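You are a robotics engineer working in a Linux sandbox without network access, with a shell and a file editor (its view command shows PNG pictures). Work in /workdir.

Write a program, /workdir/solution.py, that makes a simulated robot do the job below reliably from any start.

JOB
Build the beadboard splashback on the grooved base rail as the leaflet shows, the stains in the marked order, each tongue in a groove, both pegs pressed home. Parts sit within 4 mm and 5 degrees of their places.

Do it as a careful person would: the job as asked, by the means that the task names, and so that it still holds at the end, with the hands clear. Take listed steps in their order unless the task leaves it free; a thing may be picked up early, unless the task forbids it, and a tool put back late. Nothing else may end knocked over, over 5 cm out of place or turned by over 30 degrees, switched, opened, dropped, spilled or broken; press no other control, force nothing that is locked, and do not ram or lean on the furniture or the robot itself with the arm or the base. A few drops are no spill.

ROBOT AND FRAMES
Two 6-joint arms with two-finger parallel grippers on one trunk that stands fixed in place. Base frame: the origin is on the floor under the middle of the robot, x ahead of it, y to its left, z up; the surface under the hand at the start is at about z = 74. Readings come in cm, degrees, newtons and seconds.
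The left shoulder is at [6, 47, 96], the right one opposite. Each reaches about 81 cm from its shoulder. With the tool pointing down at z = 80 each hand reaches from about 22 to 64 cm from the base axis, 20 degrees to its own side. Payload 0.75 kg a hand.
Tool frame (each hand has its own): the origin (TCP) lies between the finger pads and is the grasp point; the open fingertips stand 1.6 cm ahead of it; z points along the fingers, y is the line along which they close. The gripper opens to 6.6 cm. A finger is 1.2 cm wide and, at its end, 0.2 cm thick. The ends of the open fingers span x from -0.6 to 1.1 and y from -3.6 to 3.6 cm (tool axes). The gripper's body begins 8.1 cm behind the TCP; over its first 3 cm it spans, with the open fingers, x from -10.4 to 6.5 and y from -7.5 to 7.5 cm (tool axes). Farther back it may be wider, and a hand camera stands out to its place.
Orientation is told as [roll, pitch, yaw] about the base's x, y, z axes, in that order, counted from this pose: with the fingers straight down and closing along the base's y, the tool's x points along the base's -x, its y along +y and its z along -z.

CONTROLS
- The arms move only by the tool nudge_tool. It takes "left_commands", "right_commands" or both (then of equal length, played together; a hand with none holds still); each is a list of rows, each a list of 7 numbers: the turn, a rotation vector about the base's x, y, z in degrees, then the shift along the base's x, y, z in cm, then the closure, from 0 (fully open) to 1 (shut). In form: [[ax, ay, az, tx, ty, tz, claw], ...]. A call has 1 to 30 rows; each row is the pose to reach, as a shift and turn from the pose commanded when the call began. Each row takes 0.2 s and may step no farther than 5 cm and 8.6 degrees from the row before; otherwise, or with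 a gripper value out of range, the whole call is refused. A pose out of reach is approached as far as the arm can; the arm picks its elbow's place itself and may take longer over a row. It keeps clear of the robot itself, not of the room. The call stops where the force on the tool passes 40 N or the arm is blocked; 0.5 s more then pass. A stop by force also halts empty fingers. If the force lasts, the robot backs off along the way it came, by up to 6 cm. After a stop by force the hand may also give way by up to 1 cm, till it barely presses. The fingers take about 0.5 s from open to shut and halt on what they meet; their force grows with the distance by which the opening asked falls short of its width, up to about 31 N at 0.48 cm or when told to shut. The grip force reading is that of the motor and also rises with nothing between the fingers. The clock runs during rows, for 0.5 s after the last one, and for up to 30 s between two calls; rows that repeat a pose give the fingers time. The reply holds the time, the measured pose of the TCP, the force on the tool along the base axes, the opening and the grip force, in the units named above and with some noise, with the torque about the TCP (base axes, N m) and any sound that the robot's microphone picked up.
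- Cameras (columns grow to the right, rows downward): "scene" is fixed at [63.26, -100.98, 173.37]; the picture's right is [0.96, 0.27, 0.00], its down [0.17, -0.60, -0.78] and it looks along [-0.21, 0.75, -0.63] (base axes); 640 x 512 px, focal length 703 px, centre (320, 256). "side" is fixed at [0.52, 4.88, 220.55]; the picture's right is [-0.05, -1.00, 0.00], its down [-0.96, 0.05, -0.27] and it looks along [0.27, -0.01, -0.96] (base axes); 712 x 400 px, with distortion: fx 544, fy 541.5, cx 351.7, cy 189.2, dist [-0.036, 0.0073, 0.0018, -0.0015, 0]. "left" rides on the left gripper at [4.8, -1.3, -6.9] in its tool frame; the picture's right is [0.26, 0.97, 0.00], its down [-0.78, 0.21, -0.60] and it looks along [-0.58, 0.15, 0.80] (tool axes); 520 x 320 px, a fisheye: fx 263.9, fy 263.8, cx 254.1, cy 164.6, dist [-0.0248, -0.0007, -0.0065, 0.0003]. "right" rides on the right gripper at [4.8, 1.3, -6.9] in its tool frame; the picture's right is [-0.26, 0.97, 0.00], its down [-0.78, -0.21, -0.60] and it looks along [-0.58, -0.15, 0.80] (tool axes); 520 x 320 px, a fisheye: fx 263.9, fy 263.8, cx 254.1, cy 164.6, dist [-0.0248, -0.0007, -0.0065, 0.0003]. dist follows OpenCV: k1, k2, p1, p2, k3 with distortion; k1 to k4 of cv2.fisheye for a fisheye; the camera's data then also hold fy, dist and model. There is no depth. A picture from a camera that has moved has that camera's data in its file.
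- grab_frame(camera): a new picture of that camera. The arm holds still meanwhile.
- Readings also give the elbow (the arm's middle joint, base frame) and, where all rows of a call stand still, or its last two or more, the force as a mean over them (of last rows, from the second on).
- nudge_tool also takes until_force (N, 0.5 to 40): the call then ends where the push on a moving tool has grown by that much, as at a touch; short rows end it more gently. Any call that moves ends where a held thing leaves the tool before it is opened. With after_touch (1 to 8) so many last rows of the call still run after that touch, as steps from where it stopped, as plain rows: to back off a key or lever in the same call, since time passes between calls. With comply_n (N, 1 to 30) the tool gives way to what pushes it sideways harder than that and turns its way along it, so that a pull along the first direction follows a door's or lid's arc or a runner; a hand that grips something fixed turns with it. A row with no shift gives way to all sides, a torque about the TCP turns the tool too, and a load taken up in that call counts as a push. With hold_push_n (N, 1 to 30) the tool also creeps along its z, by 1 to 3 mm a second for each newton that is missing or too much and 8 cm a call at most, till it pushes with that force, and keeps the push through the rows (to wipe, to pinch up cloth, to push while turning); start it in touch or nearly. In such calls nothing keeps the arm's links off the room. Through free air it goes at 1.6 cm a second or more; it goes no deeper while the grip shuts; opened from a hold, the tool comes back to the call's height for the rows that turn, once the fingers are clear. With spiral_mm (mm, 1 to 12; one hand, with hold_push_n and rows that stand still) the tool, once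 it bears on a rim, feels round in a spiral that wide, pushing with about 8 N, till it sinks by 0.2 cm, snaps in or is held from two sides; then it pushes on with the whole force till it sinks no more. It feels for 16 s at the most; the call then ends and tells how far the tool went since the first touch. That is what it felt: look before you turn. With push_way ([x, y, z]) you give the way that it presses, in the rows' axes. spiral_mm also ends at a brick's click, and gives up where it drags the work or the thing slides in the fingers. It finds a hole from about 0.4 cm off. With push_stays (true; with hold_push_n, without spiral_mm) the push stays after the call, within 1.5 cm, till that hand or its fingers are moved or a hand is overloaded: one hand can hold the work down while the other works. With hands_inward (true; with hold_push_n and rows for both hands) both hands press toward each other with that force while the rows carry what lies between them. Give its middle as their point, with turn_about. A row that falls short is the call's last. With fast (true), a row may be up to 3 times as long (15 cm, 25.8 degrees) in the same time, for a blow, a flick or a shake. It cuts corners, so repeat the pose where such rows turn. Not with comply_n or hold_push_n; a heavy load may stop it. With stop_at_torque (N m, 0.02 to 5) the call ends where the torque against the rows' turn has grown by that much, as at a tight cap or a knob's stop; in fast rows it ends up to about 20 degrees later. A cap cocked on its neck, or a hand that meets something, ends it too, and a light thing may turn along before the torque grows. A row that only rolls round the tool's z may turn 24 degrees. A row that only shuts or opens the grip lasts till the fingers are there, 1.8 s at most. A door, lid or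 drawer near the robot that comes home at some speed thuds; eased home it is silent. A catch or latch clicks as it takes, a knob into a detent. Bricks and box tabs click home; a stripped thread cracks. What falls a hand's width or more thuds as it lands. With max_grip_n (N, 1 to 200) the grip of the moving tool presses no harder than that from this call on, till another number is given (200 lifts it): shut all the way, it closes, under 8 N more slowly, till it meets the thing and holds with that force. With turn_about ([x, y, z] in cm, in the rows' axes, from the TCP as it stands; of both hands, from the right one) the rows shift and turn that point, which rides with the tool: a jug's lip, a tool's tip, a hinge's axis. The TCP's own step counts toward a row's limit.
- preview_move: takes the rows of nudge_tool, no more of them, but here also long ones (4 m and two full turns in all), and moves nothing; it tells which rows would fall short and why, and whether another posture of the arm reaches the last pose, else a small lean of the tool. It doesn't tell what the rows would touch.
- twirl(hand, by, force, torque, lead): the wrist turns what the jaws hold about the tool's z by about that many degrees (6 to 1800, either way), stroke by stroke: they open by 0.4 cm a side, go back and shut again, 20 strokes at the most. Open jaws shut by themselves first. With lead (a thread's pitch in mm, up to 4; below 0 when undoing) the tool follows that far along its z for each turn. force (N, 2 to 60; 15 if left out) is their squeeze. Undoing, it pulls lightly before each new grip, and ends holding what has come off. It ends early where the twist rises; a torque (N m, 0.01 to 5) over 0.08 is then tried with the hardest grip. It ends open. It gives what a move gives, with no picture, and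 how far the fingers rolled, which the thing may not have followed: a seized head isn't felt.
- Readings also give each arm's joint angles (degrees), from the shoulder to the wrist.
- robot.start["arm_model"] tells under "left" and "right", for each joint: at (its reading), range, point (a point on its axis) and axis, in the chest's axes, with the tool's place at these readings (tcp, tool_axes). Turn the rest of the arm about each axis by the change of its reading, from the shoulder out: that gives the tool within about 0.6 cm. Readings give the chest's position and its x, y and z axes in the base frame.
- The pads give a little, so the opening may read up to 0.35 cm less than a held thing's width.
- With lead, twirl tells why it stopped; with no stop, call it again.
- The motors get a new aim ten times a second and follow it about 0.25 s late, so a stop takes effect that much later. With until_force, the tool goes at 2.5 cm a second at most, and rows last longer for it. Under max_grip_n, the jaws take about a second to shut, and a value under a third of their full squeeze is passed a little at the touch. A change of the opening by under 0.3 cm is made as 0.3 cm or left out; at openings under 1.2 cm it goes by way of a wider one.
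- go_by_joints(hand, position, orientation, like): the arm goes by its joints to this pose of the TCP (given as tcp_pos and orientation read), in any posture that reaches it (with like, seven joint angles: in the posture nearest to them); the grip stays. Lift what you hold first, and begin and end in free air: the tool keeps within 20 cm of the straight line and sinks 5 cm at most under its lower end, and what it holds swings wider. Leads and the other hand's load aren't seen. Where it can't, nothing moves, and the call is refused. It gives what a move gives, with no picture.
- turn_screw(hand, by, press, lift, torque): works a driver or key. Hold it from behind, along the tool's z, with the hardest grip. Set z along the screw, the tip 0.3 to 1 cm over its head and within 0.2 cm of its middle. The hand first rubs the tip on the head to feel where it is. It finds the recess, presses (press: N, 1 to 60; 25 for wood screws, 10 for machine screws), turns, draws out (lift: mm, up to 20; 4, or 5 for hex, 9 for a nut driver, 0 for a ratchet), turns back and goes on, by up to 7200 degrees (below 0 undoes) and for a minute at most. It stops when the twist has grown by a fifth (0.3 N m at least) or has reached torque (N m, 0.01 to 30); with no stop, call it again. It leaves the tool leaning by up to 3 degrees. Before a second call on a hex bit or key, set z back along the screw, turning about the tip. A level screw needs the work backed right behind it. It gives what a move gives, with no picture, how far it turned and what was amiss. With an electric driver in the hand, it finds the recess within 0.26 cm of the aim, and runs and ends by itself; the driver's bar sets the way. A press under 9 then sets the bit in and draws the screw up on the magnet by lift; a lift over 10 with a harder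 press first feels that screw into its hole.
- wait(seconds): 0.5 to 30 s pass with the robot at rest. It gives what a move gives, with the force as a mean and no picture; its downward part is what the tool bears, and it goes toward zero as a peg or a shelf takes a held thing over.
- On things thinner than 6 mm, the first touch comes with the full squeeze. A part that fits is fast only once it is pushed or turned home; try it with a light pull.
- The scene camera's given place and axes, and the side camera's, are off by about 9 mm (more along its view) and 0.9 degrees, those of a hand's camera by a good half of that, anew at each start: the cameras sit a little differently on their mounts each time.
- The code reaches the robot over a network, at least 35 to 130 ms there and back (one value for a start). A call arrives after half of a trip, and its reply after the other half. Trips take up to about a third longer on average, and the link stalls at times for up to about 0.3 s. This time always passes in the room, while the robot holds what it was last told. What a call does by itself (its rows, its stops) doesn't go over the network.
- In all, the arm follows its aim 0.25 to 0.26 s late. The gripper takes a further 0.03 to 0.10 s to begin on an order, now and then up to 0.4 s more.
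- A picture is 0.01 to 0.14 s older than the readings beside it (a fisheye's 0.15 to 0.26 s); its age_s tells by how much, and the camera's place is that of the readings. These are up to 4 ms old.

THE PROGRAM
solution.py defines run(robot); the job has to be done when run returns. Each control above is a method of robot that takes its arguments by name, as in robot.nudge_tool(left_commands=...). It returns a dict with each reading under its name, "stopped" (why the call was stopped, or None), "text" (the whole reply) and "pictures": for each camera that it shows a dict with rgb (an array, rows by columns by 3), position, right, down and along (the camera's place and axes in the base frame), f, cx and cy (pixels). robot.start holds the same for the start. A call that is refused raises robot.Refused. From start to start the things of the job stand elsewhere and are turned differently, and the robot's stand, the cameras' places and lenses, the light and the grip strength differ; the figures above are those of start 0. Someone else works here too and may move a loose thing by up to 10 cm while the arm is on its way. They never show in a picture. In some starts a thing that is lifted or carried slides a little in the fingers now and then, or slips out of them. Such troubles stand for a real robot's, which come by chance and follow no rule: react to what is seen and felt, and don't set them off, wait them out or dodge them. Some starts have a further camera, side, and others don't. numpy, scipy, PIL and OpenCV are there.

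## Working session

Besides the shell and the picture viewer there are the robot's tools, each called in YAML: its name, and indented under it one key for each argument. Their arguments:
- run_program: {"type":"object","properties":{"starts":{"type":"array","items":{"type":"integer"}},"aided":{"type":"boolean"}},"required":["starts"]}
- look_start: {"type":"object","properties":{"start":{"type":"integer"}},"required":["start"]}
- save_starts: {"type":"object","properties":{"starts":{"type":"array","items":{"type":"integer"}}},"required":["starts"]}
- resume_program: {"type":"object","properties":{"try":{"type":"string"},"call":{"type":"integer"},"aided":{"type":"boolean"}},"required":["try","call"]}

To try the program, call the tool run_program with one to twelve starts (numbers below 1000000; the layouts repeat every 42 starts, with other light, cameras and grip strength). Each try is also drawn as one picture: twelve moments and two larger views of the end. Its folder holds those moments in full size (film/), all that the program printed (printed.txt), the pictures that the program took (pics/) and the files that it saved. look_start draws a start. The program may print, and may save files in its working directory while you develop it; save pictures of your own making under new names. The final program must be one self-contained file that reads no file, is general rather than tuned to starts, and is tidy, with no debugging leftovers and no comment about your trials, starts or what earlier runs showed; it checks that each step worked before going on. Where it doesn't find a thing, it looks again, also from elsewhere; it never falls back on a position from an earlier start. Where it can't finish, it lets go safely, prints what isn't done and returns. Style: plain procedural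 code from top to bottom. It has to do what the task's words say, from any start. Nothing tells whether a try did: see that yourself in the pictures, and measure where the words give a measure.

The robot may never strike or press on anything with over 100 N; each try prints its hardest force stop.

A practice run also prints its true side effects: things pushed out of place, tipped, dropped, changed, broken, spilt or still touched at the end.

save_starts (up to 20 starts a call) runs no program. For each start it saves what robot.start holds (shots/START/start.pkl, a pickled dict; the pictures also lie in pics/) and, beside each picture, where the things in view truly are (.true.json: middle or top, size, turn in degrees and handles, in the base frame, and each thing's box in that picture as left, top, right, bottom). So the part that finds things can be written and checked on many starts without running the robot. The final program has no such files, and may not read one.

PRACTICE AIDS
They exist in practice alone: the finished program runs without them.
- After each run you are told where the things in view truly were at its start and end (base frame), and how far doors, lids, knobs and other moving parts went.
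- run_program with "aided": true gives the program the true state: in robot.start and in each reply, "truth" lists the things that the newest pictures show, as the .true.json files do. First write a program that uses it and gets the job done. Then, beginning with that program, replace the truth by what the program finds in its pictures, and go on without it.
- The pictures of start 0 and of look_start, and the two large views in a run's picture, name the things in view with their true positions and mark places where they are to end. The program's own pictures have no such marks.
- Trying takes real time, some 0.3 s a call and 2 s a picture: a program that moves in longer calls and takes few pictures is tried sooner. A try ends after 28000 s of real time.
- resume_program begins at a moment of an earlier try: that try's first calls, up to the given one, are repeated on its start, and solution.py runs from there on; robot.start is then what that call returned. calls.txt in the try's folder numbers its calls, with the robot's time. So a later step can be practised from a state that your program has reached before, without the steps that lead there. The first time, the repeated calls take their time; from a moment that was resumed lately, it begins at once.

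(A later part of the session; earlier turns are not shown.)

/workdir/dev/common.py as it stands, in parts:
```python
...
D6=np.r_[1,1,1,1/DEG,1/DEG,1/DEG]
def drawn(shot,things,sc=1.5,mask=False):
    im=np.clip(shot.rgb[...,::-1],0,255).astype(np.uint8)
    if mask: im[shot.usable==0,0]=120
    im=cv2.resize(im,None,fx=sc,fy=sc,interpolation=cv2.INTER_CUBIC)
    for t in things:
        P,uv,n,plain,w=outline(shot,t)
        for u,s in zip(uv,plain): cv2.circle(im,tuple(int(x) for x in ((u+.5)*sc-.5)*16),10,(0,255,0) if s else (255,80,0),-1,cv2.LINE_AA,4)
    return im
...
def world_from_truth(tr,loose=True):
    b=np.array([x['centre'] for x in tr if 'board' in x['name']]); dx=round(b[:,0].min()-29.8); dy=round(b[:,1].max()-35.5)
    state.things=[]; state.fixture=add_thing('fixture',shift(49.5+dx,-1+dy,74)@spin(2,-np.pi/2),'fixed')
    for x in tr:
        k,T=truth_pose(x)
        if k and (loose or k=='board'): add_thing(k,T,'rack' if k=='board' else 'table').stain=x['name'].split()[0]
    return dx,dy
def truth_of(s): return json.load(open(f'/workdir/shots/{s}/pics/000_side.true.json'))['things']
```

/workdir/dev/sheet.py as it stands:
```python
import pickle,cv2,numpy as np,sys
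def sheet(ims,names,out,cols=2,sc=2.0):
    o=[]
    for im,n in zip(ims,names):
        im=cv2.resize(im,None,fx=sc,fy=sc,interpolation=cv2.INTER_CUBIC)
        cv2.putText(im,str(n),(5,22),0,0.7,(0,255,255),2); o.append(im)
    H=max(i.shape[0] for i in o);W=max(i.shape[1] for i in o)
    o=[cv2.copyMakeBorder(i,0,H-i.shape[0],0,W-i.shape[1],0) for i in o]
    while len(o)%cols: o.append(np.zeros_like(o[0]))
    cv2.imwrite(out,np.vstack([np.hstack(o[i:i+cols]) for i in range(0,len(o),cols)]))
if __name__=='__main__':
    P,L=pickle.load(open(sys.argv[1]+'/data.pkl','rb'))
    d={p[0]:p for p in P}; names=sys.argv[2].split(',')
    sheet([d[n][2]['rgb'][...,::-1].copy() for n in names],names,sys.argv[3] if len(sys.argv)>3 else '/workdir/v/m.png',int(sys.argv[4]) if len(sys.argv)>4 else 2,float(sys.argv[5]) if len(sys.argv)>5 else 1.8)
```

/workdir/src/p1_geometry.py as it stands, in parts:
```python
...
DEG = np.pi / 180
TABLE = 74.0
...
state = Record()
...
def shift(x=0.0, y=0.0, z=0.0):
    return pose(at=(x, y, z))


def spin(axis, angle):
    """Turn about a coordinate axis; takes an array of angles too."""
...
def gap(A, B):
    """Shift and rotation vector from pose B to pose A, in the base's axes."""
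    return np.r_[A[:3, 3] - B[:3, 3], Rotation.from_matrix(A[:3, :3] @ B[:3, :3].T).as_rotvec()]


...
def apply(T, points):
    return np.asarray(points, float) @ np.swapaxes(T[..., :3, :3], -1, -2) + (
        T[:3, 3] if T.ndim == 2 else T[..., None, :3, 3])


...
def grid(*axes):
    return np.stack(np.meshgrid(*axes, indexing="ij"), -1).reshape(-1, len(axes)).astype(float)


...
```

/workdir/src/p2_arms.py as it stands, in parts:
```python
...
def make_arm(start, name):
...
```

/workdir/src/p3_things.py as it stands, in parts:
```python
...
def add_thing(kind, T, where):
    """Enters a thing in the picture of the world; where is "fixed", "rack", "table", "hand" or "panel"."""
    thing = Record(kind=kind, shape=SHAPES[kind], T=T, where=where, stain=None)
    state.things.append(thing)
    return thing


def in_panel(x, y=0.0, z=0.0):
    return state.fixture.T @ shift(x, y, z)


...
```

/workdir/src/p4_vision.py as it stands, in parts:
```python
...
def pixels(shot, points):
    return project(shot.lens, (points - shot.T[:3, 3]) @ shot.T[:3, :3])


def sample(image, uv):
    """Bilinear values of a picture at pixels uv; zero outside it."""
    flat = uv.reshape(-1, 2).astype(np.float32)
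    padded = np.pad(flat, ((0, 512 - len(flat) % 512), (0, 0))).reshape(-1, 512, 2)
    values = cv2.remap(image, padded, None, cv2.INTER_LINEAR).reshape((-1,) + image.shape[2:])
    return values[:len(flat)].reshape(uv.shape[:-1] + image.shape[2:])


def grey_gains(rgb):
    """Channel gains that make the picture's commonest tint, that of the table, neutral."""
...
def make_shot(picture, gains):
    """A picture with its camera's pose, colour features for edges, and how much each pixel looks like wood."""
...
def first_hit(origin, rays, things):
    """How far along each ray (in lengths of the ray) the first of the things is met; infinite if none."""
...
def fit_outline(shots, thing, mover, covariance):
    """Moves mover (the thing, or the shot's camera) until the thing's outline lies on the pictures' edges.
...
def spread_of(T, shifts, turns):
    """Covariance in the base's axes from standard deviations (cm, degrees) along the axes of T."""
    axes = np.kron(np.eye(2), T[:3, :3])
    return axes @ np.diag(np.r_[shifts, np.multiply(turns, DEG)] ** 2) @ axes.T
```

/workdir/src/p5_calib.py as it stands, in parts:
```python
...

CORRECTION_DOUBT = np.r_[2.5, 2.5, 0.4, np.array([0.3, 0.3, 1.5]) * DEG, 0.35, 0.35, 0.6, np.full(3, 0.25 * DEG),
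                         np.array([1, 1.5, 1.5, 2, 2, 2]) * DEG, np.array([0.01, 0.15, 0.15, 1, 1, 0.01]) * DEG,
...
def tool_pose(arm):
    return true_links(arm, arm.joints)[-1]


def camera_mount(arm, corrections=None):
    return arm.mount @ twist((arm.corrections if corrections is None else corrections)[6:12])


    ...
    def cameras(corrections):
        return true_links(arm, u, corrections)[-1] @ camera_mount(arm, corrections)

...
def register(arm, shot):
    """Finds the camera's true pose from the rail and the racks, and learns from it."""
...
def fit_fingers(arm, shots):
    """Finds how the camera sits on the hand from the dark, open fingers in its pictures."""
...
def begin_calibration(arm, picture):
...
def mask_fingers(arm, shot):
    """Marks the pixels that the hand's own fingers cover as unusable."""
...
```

View /workdir/v/m.png

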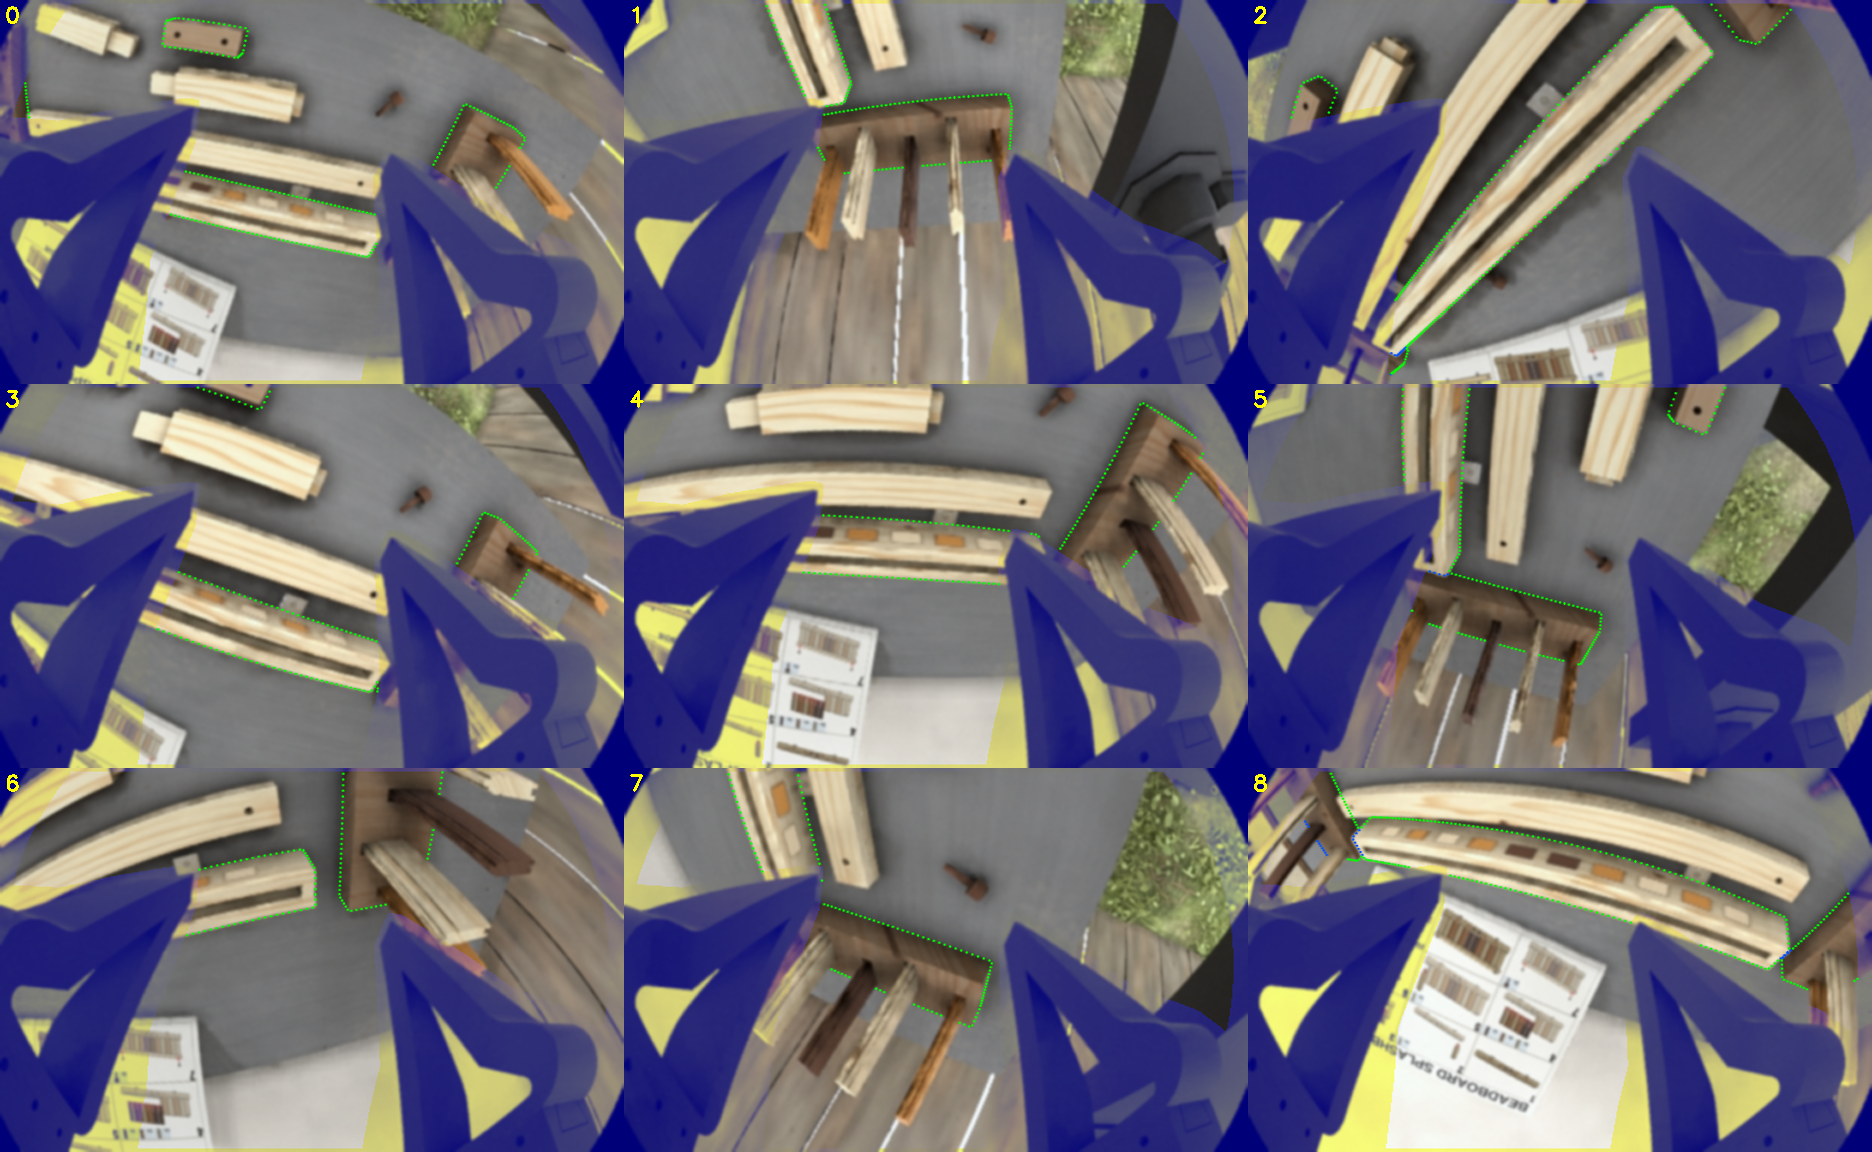

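```bash
cd /workdir/src && sed -i 's/CORRECTION_DOUBT = np.r_\[2.5, 2.5, 0.4, np.array(\[0.3, 0.3, 1.5\])/CORRECTION_DOUBT = np.r_[1.6, 1.6, 0.4, np.array([0.3, 0.3, 1.2])/' p5_calib.py && cat > p6_find.py <<'E'
# ---------------------------------------------------------------- finding things

def place_fixture(T):
    """Enters the rail and the racks, with a board in each slot of the racks, at T."""
    state.things = []
    state.fixture = add_thing("fixture", T, "fixed")
    for x, y in RACK_SLOTS:
        add_thing("board", in_panel(x, y, 8.5), "rack")


def find_fixture(shots):
    """Finds the rail and the racks in the pictures of the fixed cameras."""
    middle = shift(52, 0, TABLE) @ spin(2, -np.pi / 2)
    place_fixture(middle)
    tops = np.concatenate([grid(np.arange(a[0] + 1, b[0], 1.7), np.arange(a[1] + 0.8, b[1], 1.4), [b[2]])
                           for a, b in SHAPES["fixture"].boxes])
    around = grid(np.arange(-46, 46.1, 1.7), np.arange(-25, 9.1, 1.7), [0])
    apart = np.min([np.maximum(a - around, around - b)[:, :2].max(1) for a, b in SHAPES["fixture"].boxes], 0)
    around = around[(apart > 0.8) & (apart < 5)]
    probes = []
    for shot in shots:
        eye = shot.T[:3, 3]
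        bare = around[np.isinf(first_hit(eye, apply(middle, around) - eye, state.things))]
        probes.append((shot, cv2.GaussianBlur(shot.wood, (0, 0), 1.5), np.r_[tops, bare],
                       np.r_[np.full(len(tops), 1 / len(tops)), np.full(len(bare), -1 / len(bare))]))
    best = np.zeros(3)
    for steps in ((np.arange(-20, 21, 2), np.arange(-24, 25, 2), np.arange(-15, 16, 5)),
                  (np.arange(-2, 2.1, 0.5), np.arange(-2, 2.1, 0.5), np.arange(-4, 4.1, 1))):
        guesses = best + grid(*steps)
        poses = middle @ spin(2, guesses[:, 2] * DEG)
        poses[:, :2, 3] += guesses[:, :2]
        scores = np.concatenate([sum(sample(wood, pixels(shot, apply(part, points))) @ signs
                                     for shot, wood, points, signs in probes)
                                 for part in np.array_split(poses, 16)])
        best = guesses[scores.argmax()]
    place_fixture(poses[scores.argmax()])
    fit = fit_outline(shots[:1], state.fixture, state.fixture, spread_of(middle, (0.7, 0.7, 0.001), (0.001, 0.001, 1.5)))
    place_fixture(state.fixture.T)
    return scores.max() / len(shots), fit.share


E
cat > ../dev/t12.py <<'E'
exec(open('/workdir/dev/common.py').read())
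ims=[];nm=[]
for s in range(46):
    st=pickle.load(open(f'/workdir/shots/{s}/start.pkl','rb')); world_from_truth(truth_of(s)); Tt=state.fixture.T; t0=time.time()
    p=st['pictures']['scene']; g=grey_gains(p['rgb']); sh=make_shot(p,g); r=find_fixture([sh]); e=(gap(state.fixture.T,Tt)*D6)[[0,1,5]]; o=[]
    for h in('left','right'):
        a=make_arm(st,h); begin_calibration(a,st['pictures'][h]); x=make_shot(st['pictures'][h],a.gains)
        a.finger_fit=fit_fingers(a,[x]); a.corrections[6:12]=a.finger_fit.mount; a.covariance[6:12,6:12]=inv(inv(a.covariance[6:12,6:12])+a.finger_fit.H); mask_fingers(a,x); pred=tool_pose(a)@camera_mount(a); register(a,x)
        o+=[a.finger_fit.share,x.share,norm((gap(Tt@inv(state.fixture.T)@x.T,pred))[:3])]
        if x.share<.75: ims.append(drawn(x,[state.fixture],1)); nm.append(f'{s}{h}')
    print(s,g[[0,2]],np.array(r),e,np.array(o),round(time.time()-t0,1))
if ims: sheet(ims[:9],nm,'/workdir/v/m.png',3,1)
E
cd ..; python3 dev/t12.py
```

```text
0 [1.   1.04] [0.79 0.79] [-0.26 -1.07  0.13] [0.89 0.96 0.86 0.69 0.96 0.42] 1.1
1 [1. 1.] [0.77 0.67] [ 1.84 -0.9  -0.2 ] [0.85 0.92 0.81 0.85 0.84 0.47] 0.9
2 [0.96 1.02] [0.76 0.55] [0.99 2.39 0.48] [0.95 0.94 0.37 0.95 0.96 0.27] 1.1
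3 [1.05 0.96] [0.81 0.81] [ 1.92  1.1  -0.76] [0.91 0.9  0.3  0.77 0.97 1.02] 1.2
4 [1.02 0.98] [0.89 0.78] [-0.65  0.48  0.78] [0.88 0.96 0.2  0.82 0.98 0.41] 1.3
5 [0.97 1.05] [0.87 0.9 ] [ 1.3   2.   -0.04] [0.88 0.96 0.18 0.92 0.93 0.39] 1.2
6 [0.94 1.03] [0.81 0.69] [-0.06 -2.48 -0.29] [0.88 0.96 0.74 0.85 0.91 0.37] 1.3
7 [0.95 1.03] [0.91 0.65] [-0.15 -0.36  0.63] [0.93 0.96 0.32 0.87 0.93 0.5 ] 0.9
8 [0.98 1.04] [0.67 0.72] [-3.43  0.27  0.8 ] [0.92 0.9  0.45 0.75 0.97 0.5 ] 0.9
9 [0.96 1.02] [0.79 0.74] [-0.33 -0.11 -0.19] [0.88 0.95 0.96 0.98 0.89 1.24] 1.0
10 [0.94 1.06] [0.74 0.68] [ 1.55  0.01 -0.61] [0.89 0.91 0.57 0.84 0.92 0.23] 0.9
11 [0.95 1.06] [0.64 0.3 ] [-2.95 -5.92  0.77] [0.86 0.89 0.2  0.85 0.88 0.63] 0.9
12 [0.98 1.02] [0.67 0.65] [-0.02 -0.22  0.47] [0.93 0.98 0.41 0.95 0.96 0.34] 0.8
13 [1.02 0.99] [0.72 0.66] [ 1.54 -2.48 -0.73] [0.84 0.9  0.56 0.94 0.89 0.45] 0.9
14 [0.97 1.03] [0.88 0.83] [-0.36 -0.45 -0.24] [0.6  0.89 0.8  0.92 0.95 0.26] 1.0
15 [1.01 0.99] [0.59 0.59] [-0.64  0.41  0.99] [0.89 0.99 0.08 0.85 0.99 0.66] 1.1
16 [0.99 1.02] [0.89 0.71] [-1.72  0.74  1.2 ] [0.95 0.97 0.58 0.93 0.92 0.5 ] 1.1
17 [0.99 1.  ] [0.86 0.7 ] [-0.7  -0.39 -0.37] [0.94 0.98 0.41 0.94 0.91 0.14] 1.2
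18 [1.01 1.  ] [0.66 0.73] [0.99 0.21 0.16] [0.83 0.88 0.35 0.9  0.91 0.57] 1.1
19 [0.97 1.03] [0.91 0.67] [ 0.19 -1.12 -0.19] [0.82 0.92 1.43 0.89 0.92 0.52] 1.1
20 [1.05 1.01] [0.89 0.72] [-0.49  0.42  0.55] [0.92 0.77 0.36 0.9  0.95 0.5 ] 1.2
21 [1.07 0.95] [0.6  0.34] [ 0.29 -0.43  0.35] [0.81 0.96 0.99 0.95 0.98 0.53] 1.1
22 [1.   0.98] [0.85 0.69] [1.53 0.44 1.11] [0.95 0.97 0.65 0.87 0.8  0.42] 0.8
23 [0.97 1.01] [0.7  0.57] [ 0.18  0.79 -0.32] [0.77 0.97 0.75 0.9  0.97 0.89] 0.9
24 [0.97 1.03] [0.82 0.7 ] [-1.37  0.92 -0.71] [0.9  0.93 0.36 0.88 0.98 0.32] 0.8
25 [1.03 1.01] [0.86 0.65] [-0.91 -1.34  0.2 ] [0.96 0.96 0.95 0.92 0.96 0.49] 0.9
26 [0.99 0.99] [0.76 0.39] [-1.15  0.78  0.7 ] [0.91 0.93 0.65 0.96 0.97 0.71] 0.9
27 [1.01 1.  ] [0.54 0.54] [-0.63 -0.23  0.12] [0.71 0.8  0.82 0.58 0.97 0.58] 1.2
28 [0.99 1.01] [0.82 0.96] [-1.15 -0.84  0.66] [0.84 0.96 0.62 0.81 0.93 0.26] 1.2
29 [1.02 0.98] [0.68 0.59] [ 0.64  0.8  -0.18] [0.84 0.93 0.49 0.81 0.97 0.34] 1.4
30 [1.01 1.  ] [0.91 0.82] [-0.37  1.13  0.55] [0.84 0.89 0.17 0.73 0.97 0.56] 1.3
31 [0.99 0.99] [0.83 0.57] [ 1.08 -0.28 -1.13] [0.86 0.91 0.6  0.92 0.97 0.39] 1.2
32 [0.97 1.05] [0.79 0.77] [-2.08 -0.73  0.23] [0.92 0.98 0.8  0.93 0.97 0.21] 1.3
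33 [1.01 1.  ] [0.62 0.67] [ 2.48 -0.47 -0.57] [0.88 0.94 0.14 0.88 0.92 1.11] 1.2
34 [1.   1.01] [0.59 0.5 ] [ 1.65 -1.04 -0.18] [0.79 0.95 0.35 0.93 0.93 0.81] 0.9
35 [1.03 0.98] [0.67 0.44] [3.45 1.53 0.26] [0.91 0.94 0.81 0.87 0.93 0.82] 1.0
36 [0.98 1.02] [0.71 0.46] [-1.24  1.5   0.65] [0.86 0.97 0.39 0.91 0.9  0.21] 1.1
37 [0.98 1.02] [0.81 0.66] [-0.9  -0.14  0.26] [0.93 0.95 0.14 0.92 0.96 0.77] 1.2
38 [0.99 1.03] [0.89 0.79] [-1.36  0.7  -0.59] [0.64 0.95 1.39 0.61 0.94 1.02] 1.2
39 [0.98 1.02] [0.84 0.61] [0.09 0.99 0.38] [0.85 0.91 0.65 0.94 1.   0.24] 1.3
40 [1.02 0.99] [0.72 0.76] [ 0.41 -0.38  0.05] [0.83 0.95 0.32 0.92 0.92 0.18] 1.1
41 [0.96 1.01] [0.74 0.55] [-1.34  3.7   0.31] [0.92 0.94 0.65 0.96 0.92 1.09] 0.8
42 [1.02 1.  ] [0.91 0.87] [-0.34 -0.66  0.31] [0.82 0.96 0.69 0.96 0.97 0.24] 0.9
43 [1.01 1.05] [0.73 0.52] [-0.16  1.67 -0.31] [0.86 0.9  0.69 0.9  0.83 0.4 ] 0.8
44 [1.02 1.  ] [0.73 0.56] [ 0.37 -1.27 -0.63] [0.92 0.96 0.38 0.87 0.96 0.24] 0.9
45 [0.98 0.99] [0.83 0.57] [0.26 2.32 0.9 ] [0.57 0.91 0.62 0.9  0.85 1.1 ] 0.8
```

```bash
cd /workdir; ls; ls src dev runs; wc -l src/*; cat src/p1_geometry.py src/p2_arms.py src/p3_things.py
```

```text
dev
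pics
runs
shots
solution.py
src
start0
v
dev:
ba1.py
ba1_init.pkl
ba2.pkl
ba2.py
cal.pkl
common.py
exp1.py
exp2.py
exp3.py
fing.pkl
fing.py
kin0.py
lag.pkl
lib0.py
lib1.py
sheet.py
t1.py
t10.py
t11.py
t12.py
t2.py
t3.py
t4.py
t5.py
t6.py
t7.py
t8.py
t9.py
trk0.py
vis0.py

runs:
004_start2
005_start0
006_start1
006_start2
006_start3
007_start0
007_start1
007_start2
008_start3
008_start4
009_start3

src:
p1_geometry.py
p2_arms.py
p3_things.py
p4_vision.py
p5_calib.py
p6_find.py
   83 src/p1_geometry.py
   84 src/p2_arms.py
   75 src/p3_things.py
  202 src/p4_vision.py
  155 src/p5_calib.py
   41 src/p6_find.py
  640 total
"""Builds the beadboard splashback with two arms. Lengths are in cm, angles in radians."""
from types import SimpleNamespace as Record

import cv2
import numpy as np
from numpy.linalg import inv, norm
from scipy.spatial.transform import Rotation

DEG = np.pi / 180
TABLE = 74.0
UP = np.array([0.0, 0.0, 1.0])

state = Record()


class GiveUp(Exception):
    """Raised with the reason why the job cannot be finished."""


# ---------------------------------------------------------------- poses

def pose(turn=None, at=(0, 0, 0)):
    T = np.eye(4)
    T[:3, 3] = at
    if turn is not None:
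        T[:3, :3] = turn
    return T


def shift(x=0.0, y=0.0, z=0.0):
    return pose(at=(x, y, z))


def spin(axis, angle):
    """Turn about a coordinate axis; takes an array of angles too."""
    angle = np.asarray(angle, float)
    T = np.broadcast_to(np.eye(4), angle.shape + (4, 4)).copy()
    i, j = (axis + 1) % 3, (axis + 2) % 3
    T[..., i, i] = T[..., j, j] = np.cos(angle)
    T[..., j, i] = np.sin(angle)
    T[..., i, j] = -T[..., j, i]
    return T


def twist(v):
    """Pose from a shift and a rotation vector."""
    return pose(Rotation.from_rotvec(v[3:]).as_matrix(), v[:3])


def untwist(T):
    return np.r_[T[:3, 3], Rotation.from_matrix(T[:3, :3]).as_rotvec()]


def gap(A, B):
    """Shift and rotation vector from pose B to pose A, in the base's axes."""
    return np.r_[A[:3, 3] - B[:3, 3], Rotation.from_matrix(A[:3, :3] @ B[:3, :3].T).as_rotvec()]


def nudged(T, v):
    """Pose T shifted and turned about its own origin, in the base's axes."""
    return pose(Rotation.from_rotvec(v[3:]).as_matrix() @ T[:3, :3], T[:3, 3] + v[:3])


def apply(T, points):
    return np.asarray(points, float) @ np.swapaxes(T[..., :3, :3], -1, -2) + (
        T[:3, 3] if T.ndim == 2 else T[..., None, :3, 3])


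def unit(v):
    return v / (norm(v, axis=-1, keepdims=True) + 1e-12)


def grid(*axes):
    return np.stack(np.meshgrid(*axes, indexing="ij"), -1).reshape(-1, len(axes)).astype(float)


def between(A, B, step=1.0, turn=4 * DEG):
    """Poses on the straight line from A to B, both included."""
    v = gap(B, A)
    n = int(max(1, np.ceil(norm(v[:3]) / step), np.ceil(norm(v[3:]) / turn)))
    return np.array([nudged(A, v * k / n) for k in range(n + 1)])


# ---------------------------------------------------------------- arms

REAL_JOINTS = [0, 1, 3, 4, 5, 6]
JOINT_LOW = np.array([-120, -70, 28, -160, 14, -168]) * DEG
JOINT_HIGH = np.array([120, 68, 165, 160, 118, 168]) * DEG
OPENING = 6.6


def make_arm(start, name):
    model = start["arm_model"][name]
    points = np.array(model["point"]) + start["chest position"]
    side = 1 if name == "left" else -1
    upper = points[3] - points[1]
    arm = Record(name=name, side=side, shoulder=points[1], signs=np.array([-side, 1, 1, -side, 1, -side]),
                 upper=norm(upper), fore=norm(points[5] - points[3]),
                 crank=np.arctan2(norm(upper[:2]), upper[2]) - model["at"][1] * DEG,
                 hand=norm(np.add(model["tcp"], start["chest position"]) - points[5]),
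                 claw=0.0, held=None, grip=None)
    take_reading(arm, start)
    arm.command = arm.joints.copy()
    return arm


def take_reading(arm, reply):
    turn = Rotation.from_euler("xyz", reply[arm.name + "_orientation"], degrees=True).as_matrix()
    rough = np.array(reply[arm.name + "_joint angles"])[REAL_JOINTS] * DEG * arm.signs
    tool = pose(turn @ np.diag([-1.0, 1.0, -1.0]), reply[arm.name + "_tcp_pos"])
    J = jacobian(arm, rough)
    weights = np.r_[1, 1, 1, 20, 20, 20][:, None] ** 2
    arm.joints = rough + np.linalg.solve(J.T @ (weights * J) + 20 * np.eye(6),
                                         J.T @ (weights[:, 0] * gap(tool, links(arm, rough)[-1])))
    arm.width = reply[arm.name + "_width"]
    arm.wrench = np.r_[reply[arm.name + "_contact_force"], np.multiply(reply[arm.name + "_moment"], 100)]


def links(arm, u):
    """Frames at the six joints and the tool, for joint angles u (an array of them too)."""
    waist = shift(*arm.shoulder) @ spin(2, u[..., 0])
    upper = waist @ spin(1, u[..., 1])
    fore = upper @ shift(arm.upper * np.sin(arm.crank), 0, arm.upper * np.cos(arm.crank)) @ spin(1, u[..., 2])
    roll = fore @ shift(z=arm.fore) @ spin(2, u[..., 3])
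    wrist = roll @ spin(1, u[..., 4])
    flange = wrist @ spin(2, u[..., 5])
    return waist, upper, fore, roll, wrist, flange, flange @ shift(z=arm.hand)


def jacobian(arm, u):
    frames = links(arm, u)
    axes = np.stack([F[..., :3, k] for F, k in zip(frames, (2, 1, 1, 2, 1, 2))], -2)
    origins = np.stack([F[..., :3, 3] for F in frames[:6]], -2)
    return np.swapaxes(np.concatenate([np.cross(axes, frames[6][..., None, :3, 3] - origins), axes], -1), -1, -2)


def joints_for(arm, T):
    """Joint angles that put the tool at T (an array of poses too); NaN where there are none."""
    w = T[..., :3, 3] - arm.hand * T[..., :3, 2] - arm.shoulder
    cosine = ((w ** 2).sum(-1) - arm.upper ** 2 - arm.fore ** 2) / (2 * arm.upper * arm.fore)
    bend = np.arccos(np.where(abs(cosine) < 1, cosine, np.nan))
    waist = np.arctan2(w[..., 1], w[..., 0])
    lift = (np.arctan2(norm(w[..., :2], axis=-1), w[..., 2]) - arm.crank
            - np.arctan2(arm.fore * np.sin(bend), arm.upper + arm.fore * np.cos(bend)))
    elbow = bend + arm.crank
    W = np.swapaxes(spin(2, waist) @ spin(1, lift + elbow), -1, -2) @ T
    return np.stack([waist, lift, elbow, np.arctan2(W[..., 1, 2], W[..., 0, 2]),
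                     np.arccos(np.clip(W[..., 2, 2], -1, 1)), np.arctan2(W[..., 2, 1], -W[..., 2, 0])], -1)


def within_limits(u):
    return ((u > JOINT_LOW) & (u < JOINT_HIGH)).all(-1)


def gravity_torque(arm, u, load=0.0):
    """Torque of the arm's weight about each joint, in N m."""
    frames = links(arm, u)
    masses = ((1, (2, 0, 20), 0.8), (2, (0, 0, 17), 0.73), (4, (0, 0, 4), 0.12),
              (5, (-1.5, 0, 10), 0.65), (6, (0, 0, 0), load))
    torque = np.zeros(u.shape)
    for link, centre, mass in masses:
        at = frames[link][..., :3, :3] @ np.array(centre, float) + frames[link][..., :3, 3]
        for j, k in list(enumerate((2, 1, 1, 2, 1, 2)))[:link + 1]:
            torque[..., j] -= 0.0981 * mass * np.cross(frames[j][..., :3, k], at - frames[j][..., :3, 3])[..., 2]
    return torque


# ---------------------------------------------------------------- things
# The panel's frame: origin under the middle of the rail, x the way the panel grows (left to right),
# y away from the robot, z up. A part's own frame lies like the panel's when the part is in its place.

RAIL_TOP = 4.3
SLOT_FLOOR = 2.5
PANEL_TOP = 18.5
POST_X = 23.9
PITCH = 4.41
BOARD_COUNT = 10
RACK_SLOTS = [(x + 2.4 * (i % 2), -19.7 + 5.6 * i) for x in (-36.5, 34.5) for i in range(5)]


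def rectangle(x0, x1, y0, y1):
    return [(x0, y0), (x1, y0), (x1, y1), (x0, y1)]


def circle(radius):
    return [(radius * np.cos(a), radius * np.sin(a)) for a in np.arange(16) * np.pi / 8]


def make_shape(prisms, boxes, spacing=0.35):
    """Samples along the edges of upright prisms (point, direction, two face normals), and solid boxes."""
    samples = []
    for profile, low, high in prisms:
        corners = np.c_[np.array(profile, float), np.zeros(len(profile))]
        sides = np.roll(corners, -1, 0) - corners
        normals = unit(np.cross(sides, UP))
        for k, corner in enumerate(corners):
            edges = [(corner + low * UP, sides[k], normals[k], -UP), (corner + high * UP, sides[k], normals[k], UP)]
            if np.cross(sides[k - 1], sides[k])[2] > 0:
                edges.append((corner + low * UP, (high - low) * UP, normals[k - 1], normals[k]))
            for start, run, first, second in edges:
                n = max(1, round(norm(run) / spacing))
                samples += [(start + run * (i + 0.5) / n, run / n, first, second) for i in range(n)]
    boxes = np.array(boxes, float).reshape(-1, 3, 2).transpose(0, 2, 1)
    skin = [grid(*[np.linspace(a, b, 2 + int((b - a) / 1.1)) for a, b in box.T]) for box in boxes]
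    return Record(samples=np.array(samples), boxes=boxes, skin=np.concatenate(skin))


def block_shape(boxes, spacing=0.35):
    return make_shape([(rectangle(*b[:4]), b[4], b[5]) for b in boxes], boxes, spacing)


POST_BOXES = [(-1.8, 1.8, -1.3, 1.3, -5.35, 7.85), (-1.22, 1.22, -0.55, 0.55, -8.85, -5.35),
              (-1.2, 1.2, -0.6, 0.6, 7.85, 8.85)]
BOARD_HALF = [(-1.9, -0.24), (-2.4, -0.24), (-2.4, -0.6), (1.5, -0.6), (1.95, -0.38), (1.95, -0.2), (2.4, -0.19)]
SHAPES = {
    "fixture": block_shape([(-26.5, 26.5, -2.2, 2.2, 0, RAIL_TOP), (-39.9, -30.7, -21.7, 4.7, 0, 3),
                            (31.1, 40.3, -21.7, 4.7, 0, 3), (-4.2, 4.2, -22.4, -19.6, 0, 2.8)], 0.6),
    "board": make_shape([(BOARD_HALF + [(x, -y) for x, y in BOARD_HALF[::-1]], -8, 8)],
                        [(-2.4, 1.6, -0.6, 0.6, -8, 8), (1.6, 2.4, -0.19, 0.19, -8, 8)]),
    "tongued post": block_shape(POST_BOXES + [(1.8, 2.2, -0.19, 0.19, -5.35, 7.85)]),
    "grooved post": block_shape(POST_BOXES),
    "cap": block_shape([(-26.5, 26.5, -1.8, 1.8, -1.1, 1.1)], 0.5),
    "peg": make_shape([(circle(0.8), 0.7, 1.9), (circle(0.35), -1.8, 0.7)],
                      [(-0.56, 0.56, -0.56, 0.56, 0.7, 1.9), (-0.25, 0.25, -0.25, 0.25, -1.9, 0.7)], 0.2),
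}


def add_thing(kind, T, where):
    """Enters a thing in the picture of the world; where is "fixed", "rack", "table", "hand" or "panel"."""
    thing = Record(kind=kind, shape=SHAPES[kind], T=T, where=where, stain=None)
    state.things.append(thing)
    return thing


def in_panel(x, y=0.0, z=0.0):
    return state.fixture.T @ shift(x, y, z)


def board_x(index):
    return 1.8 - POST_X + 2.4 + PITCH * index
```

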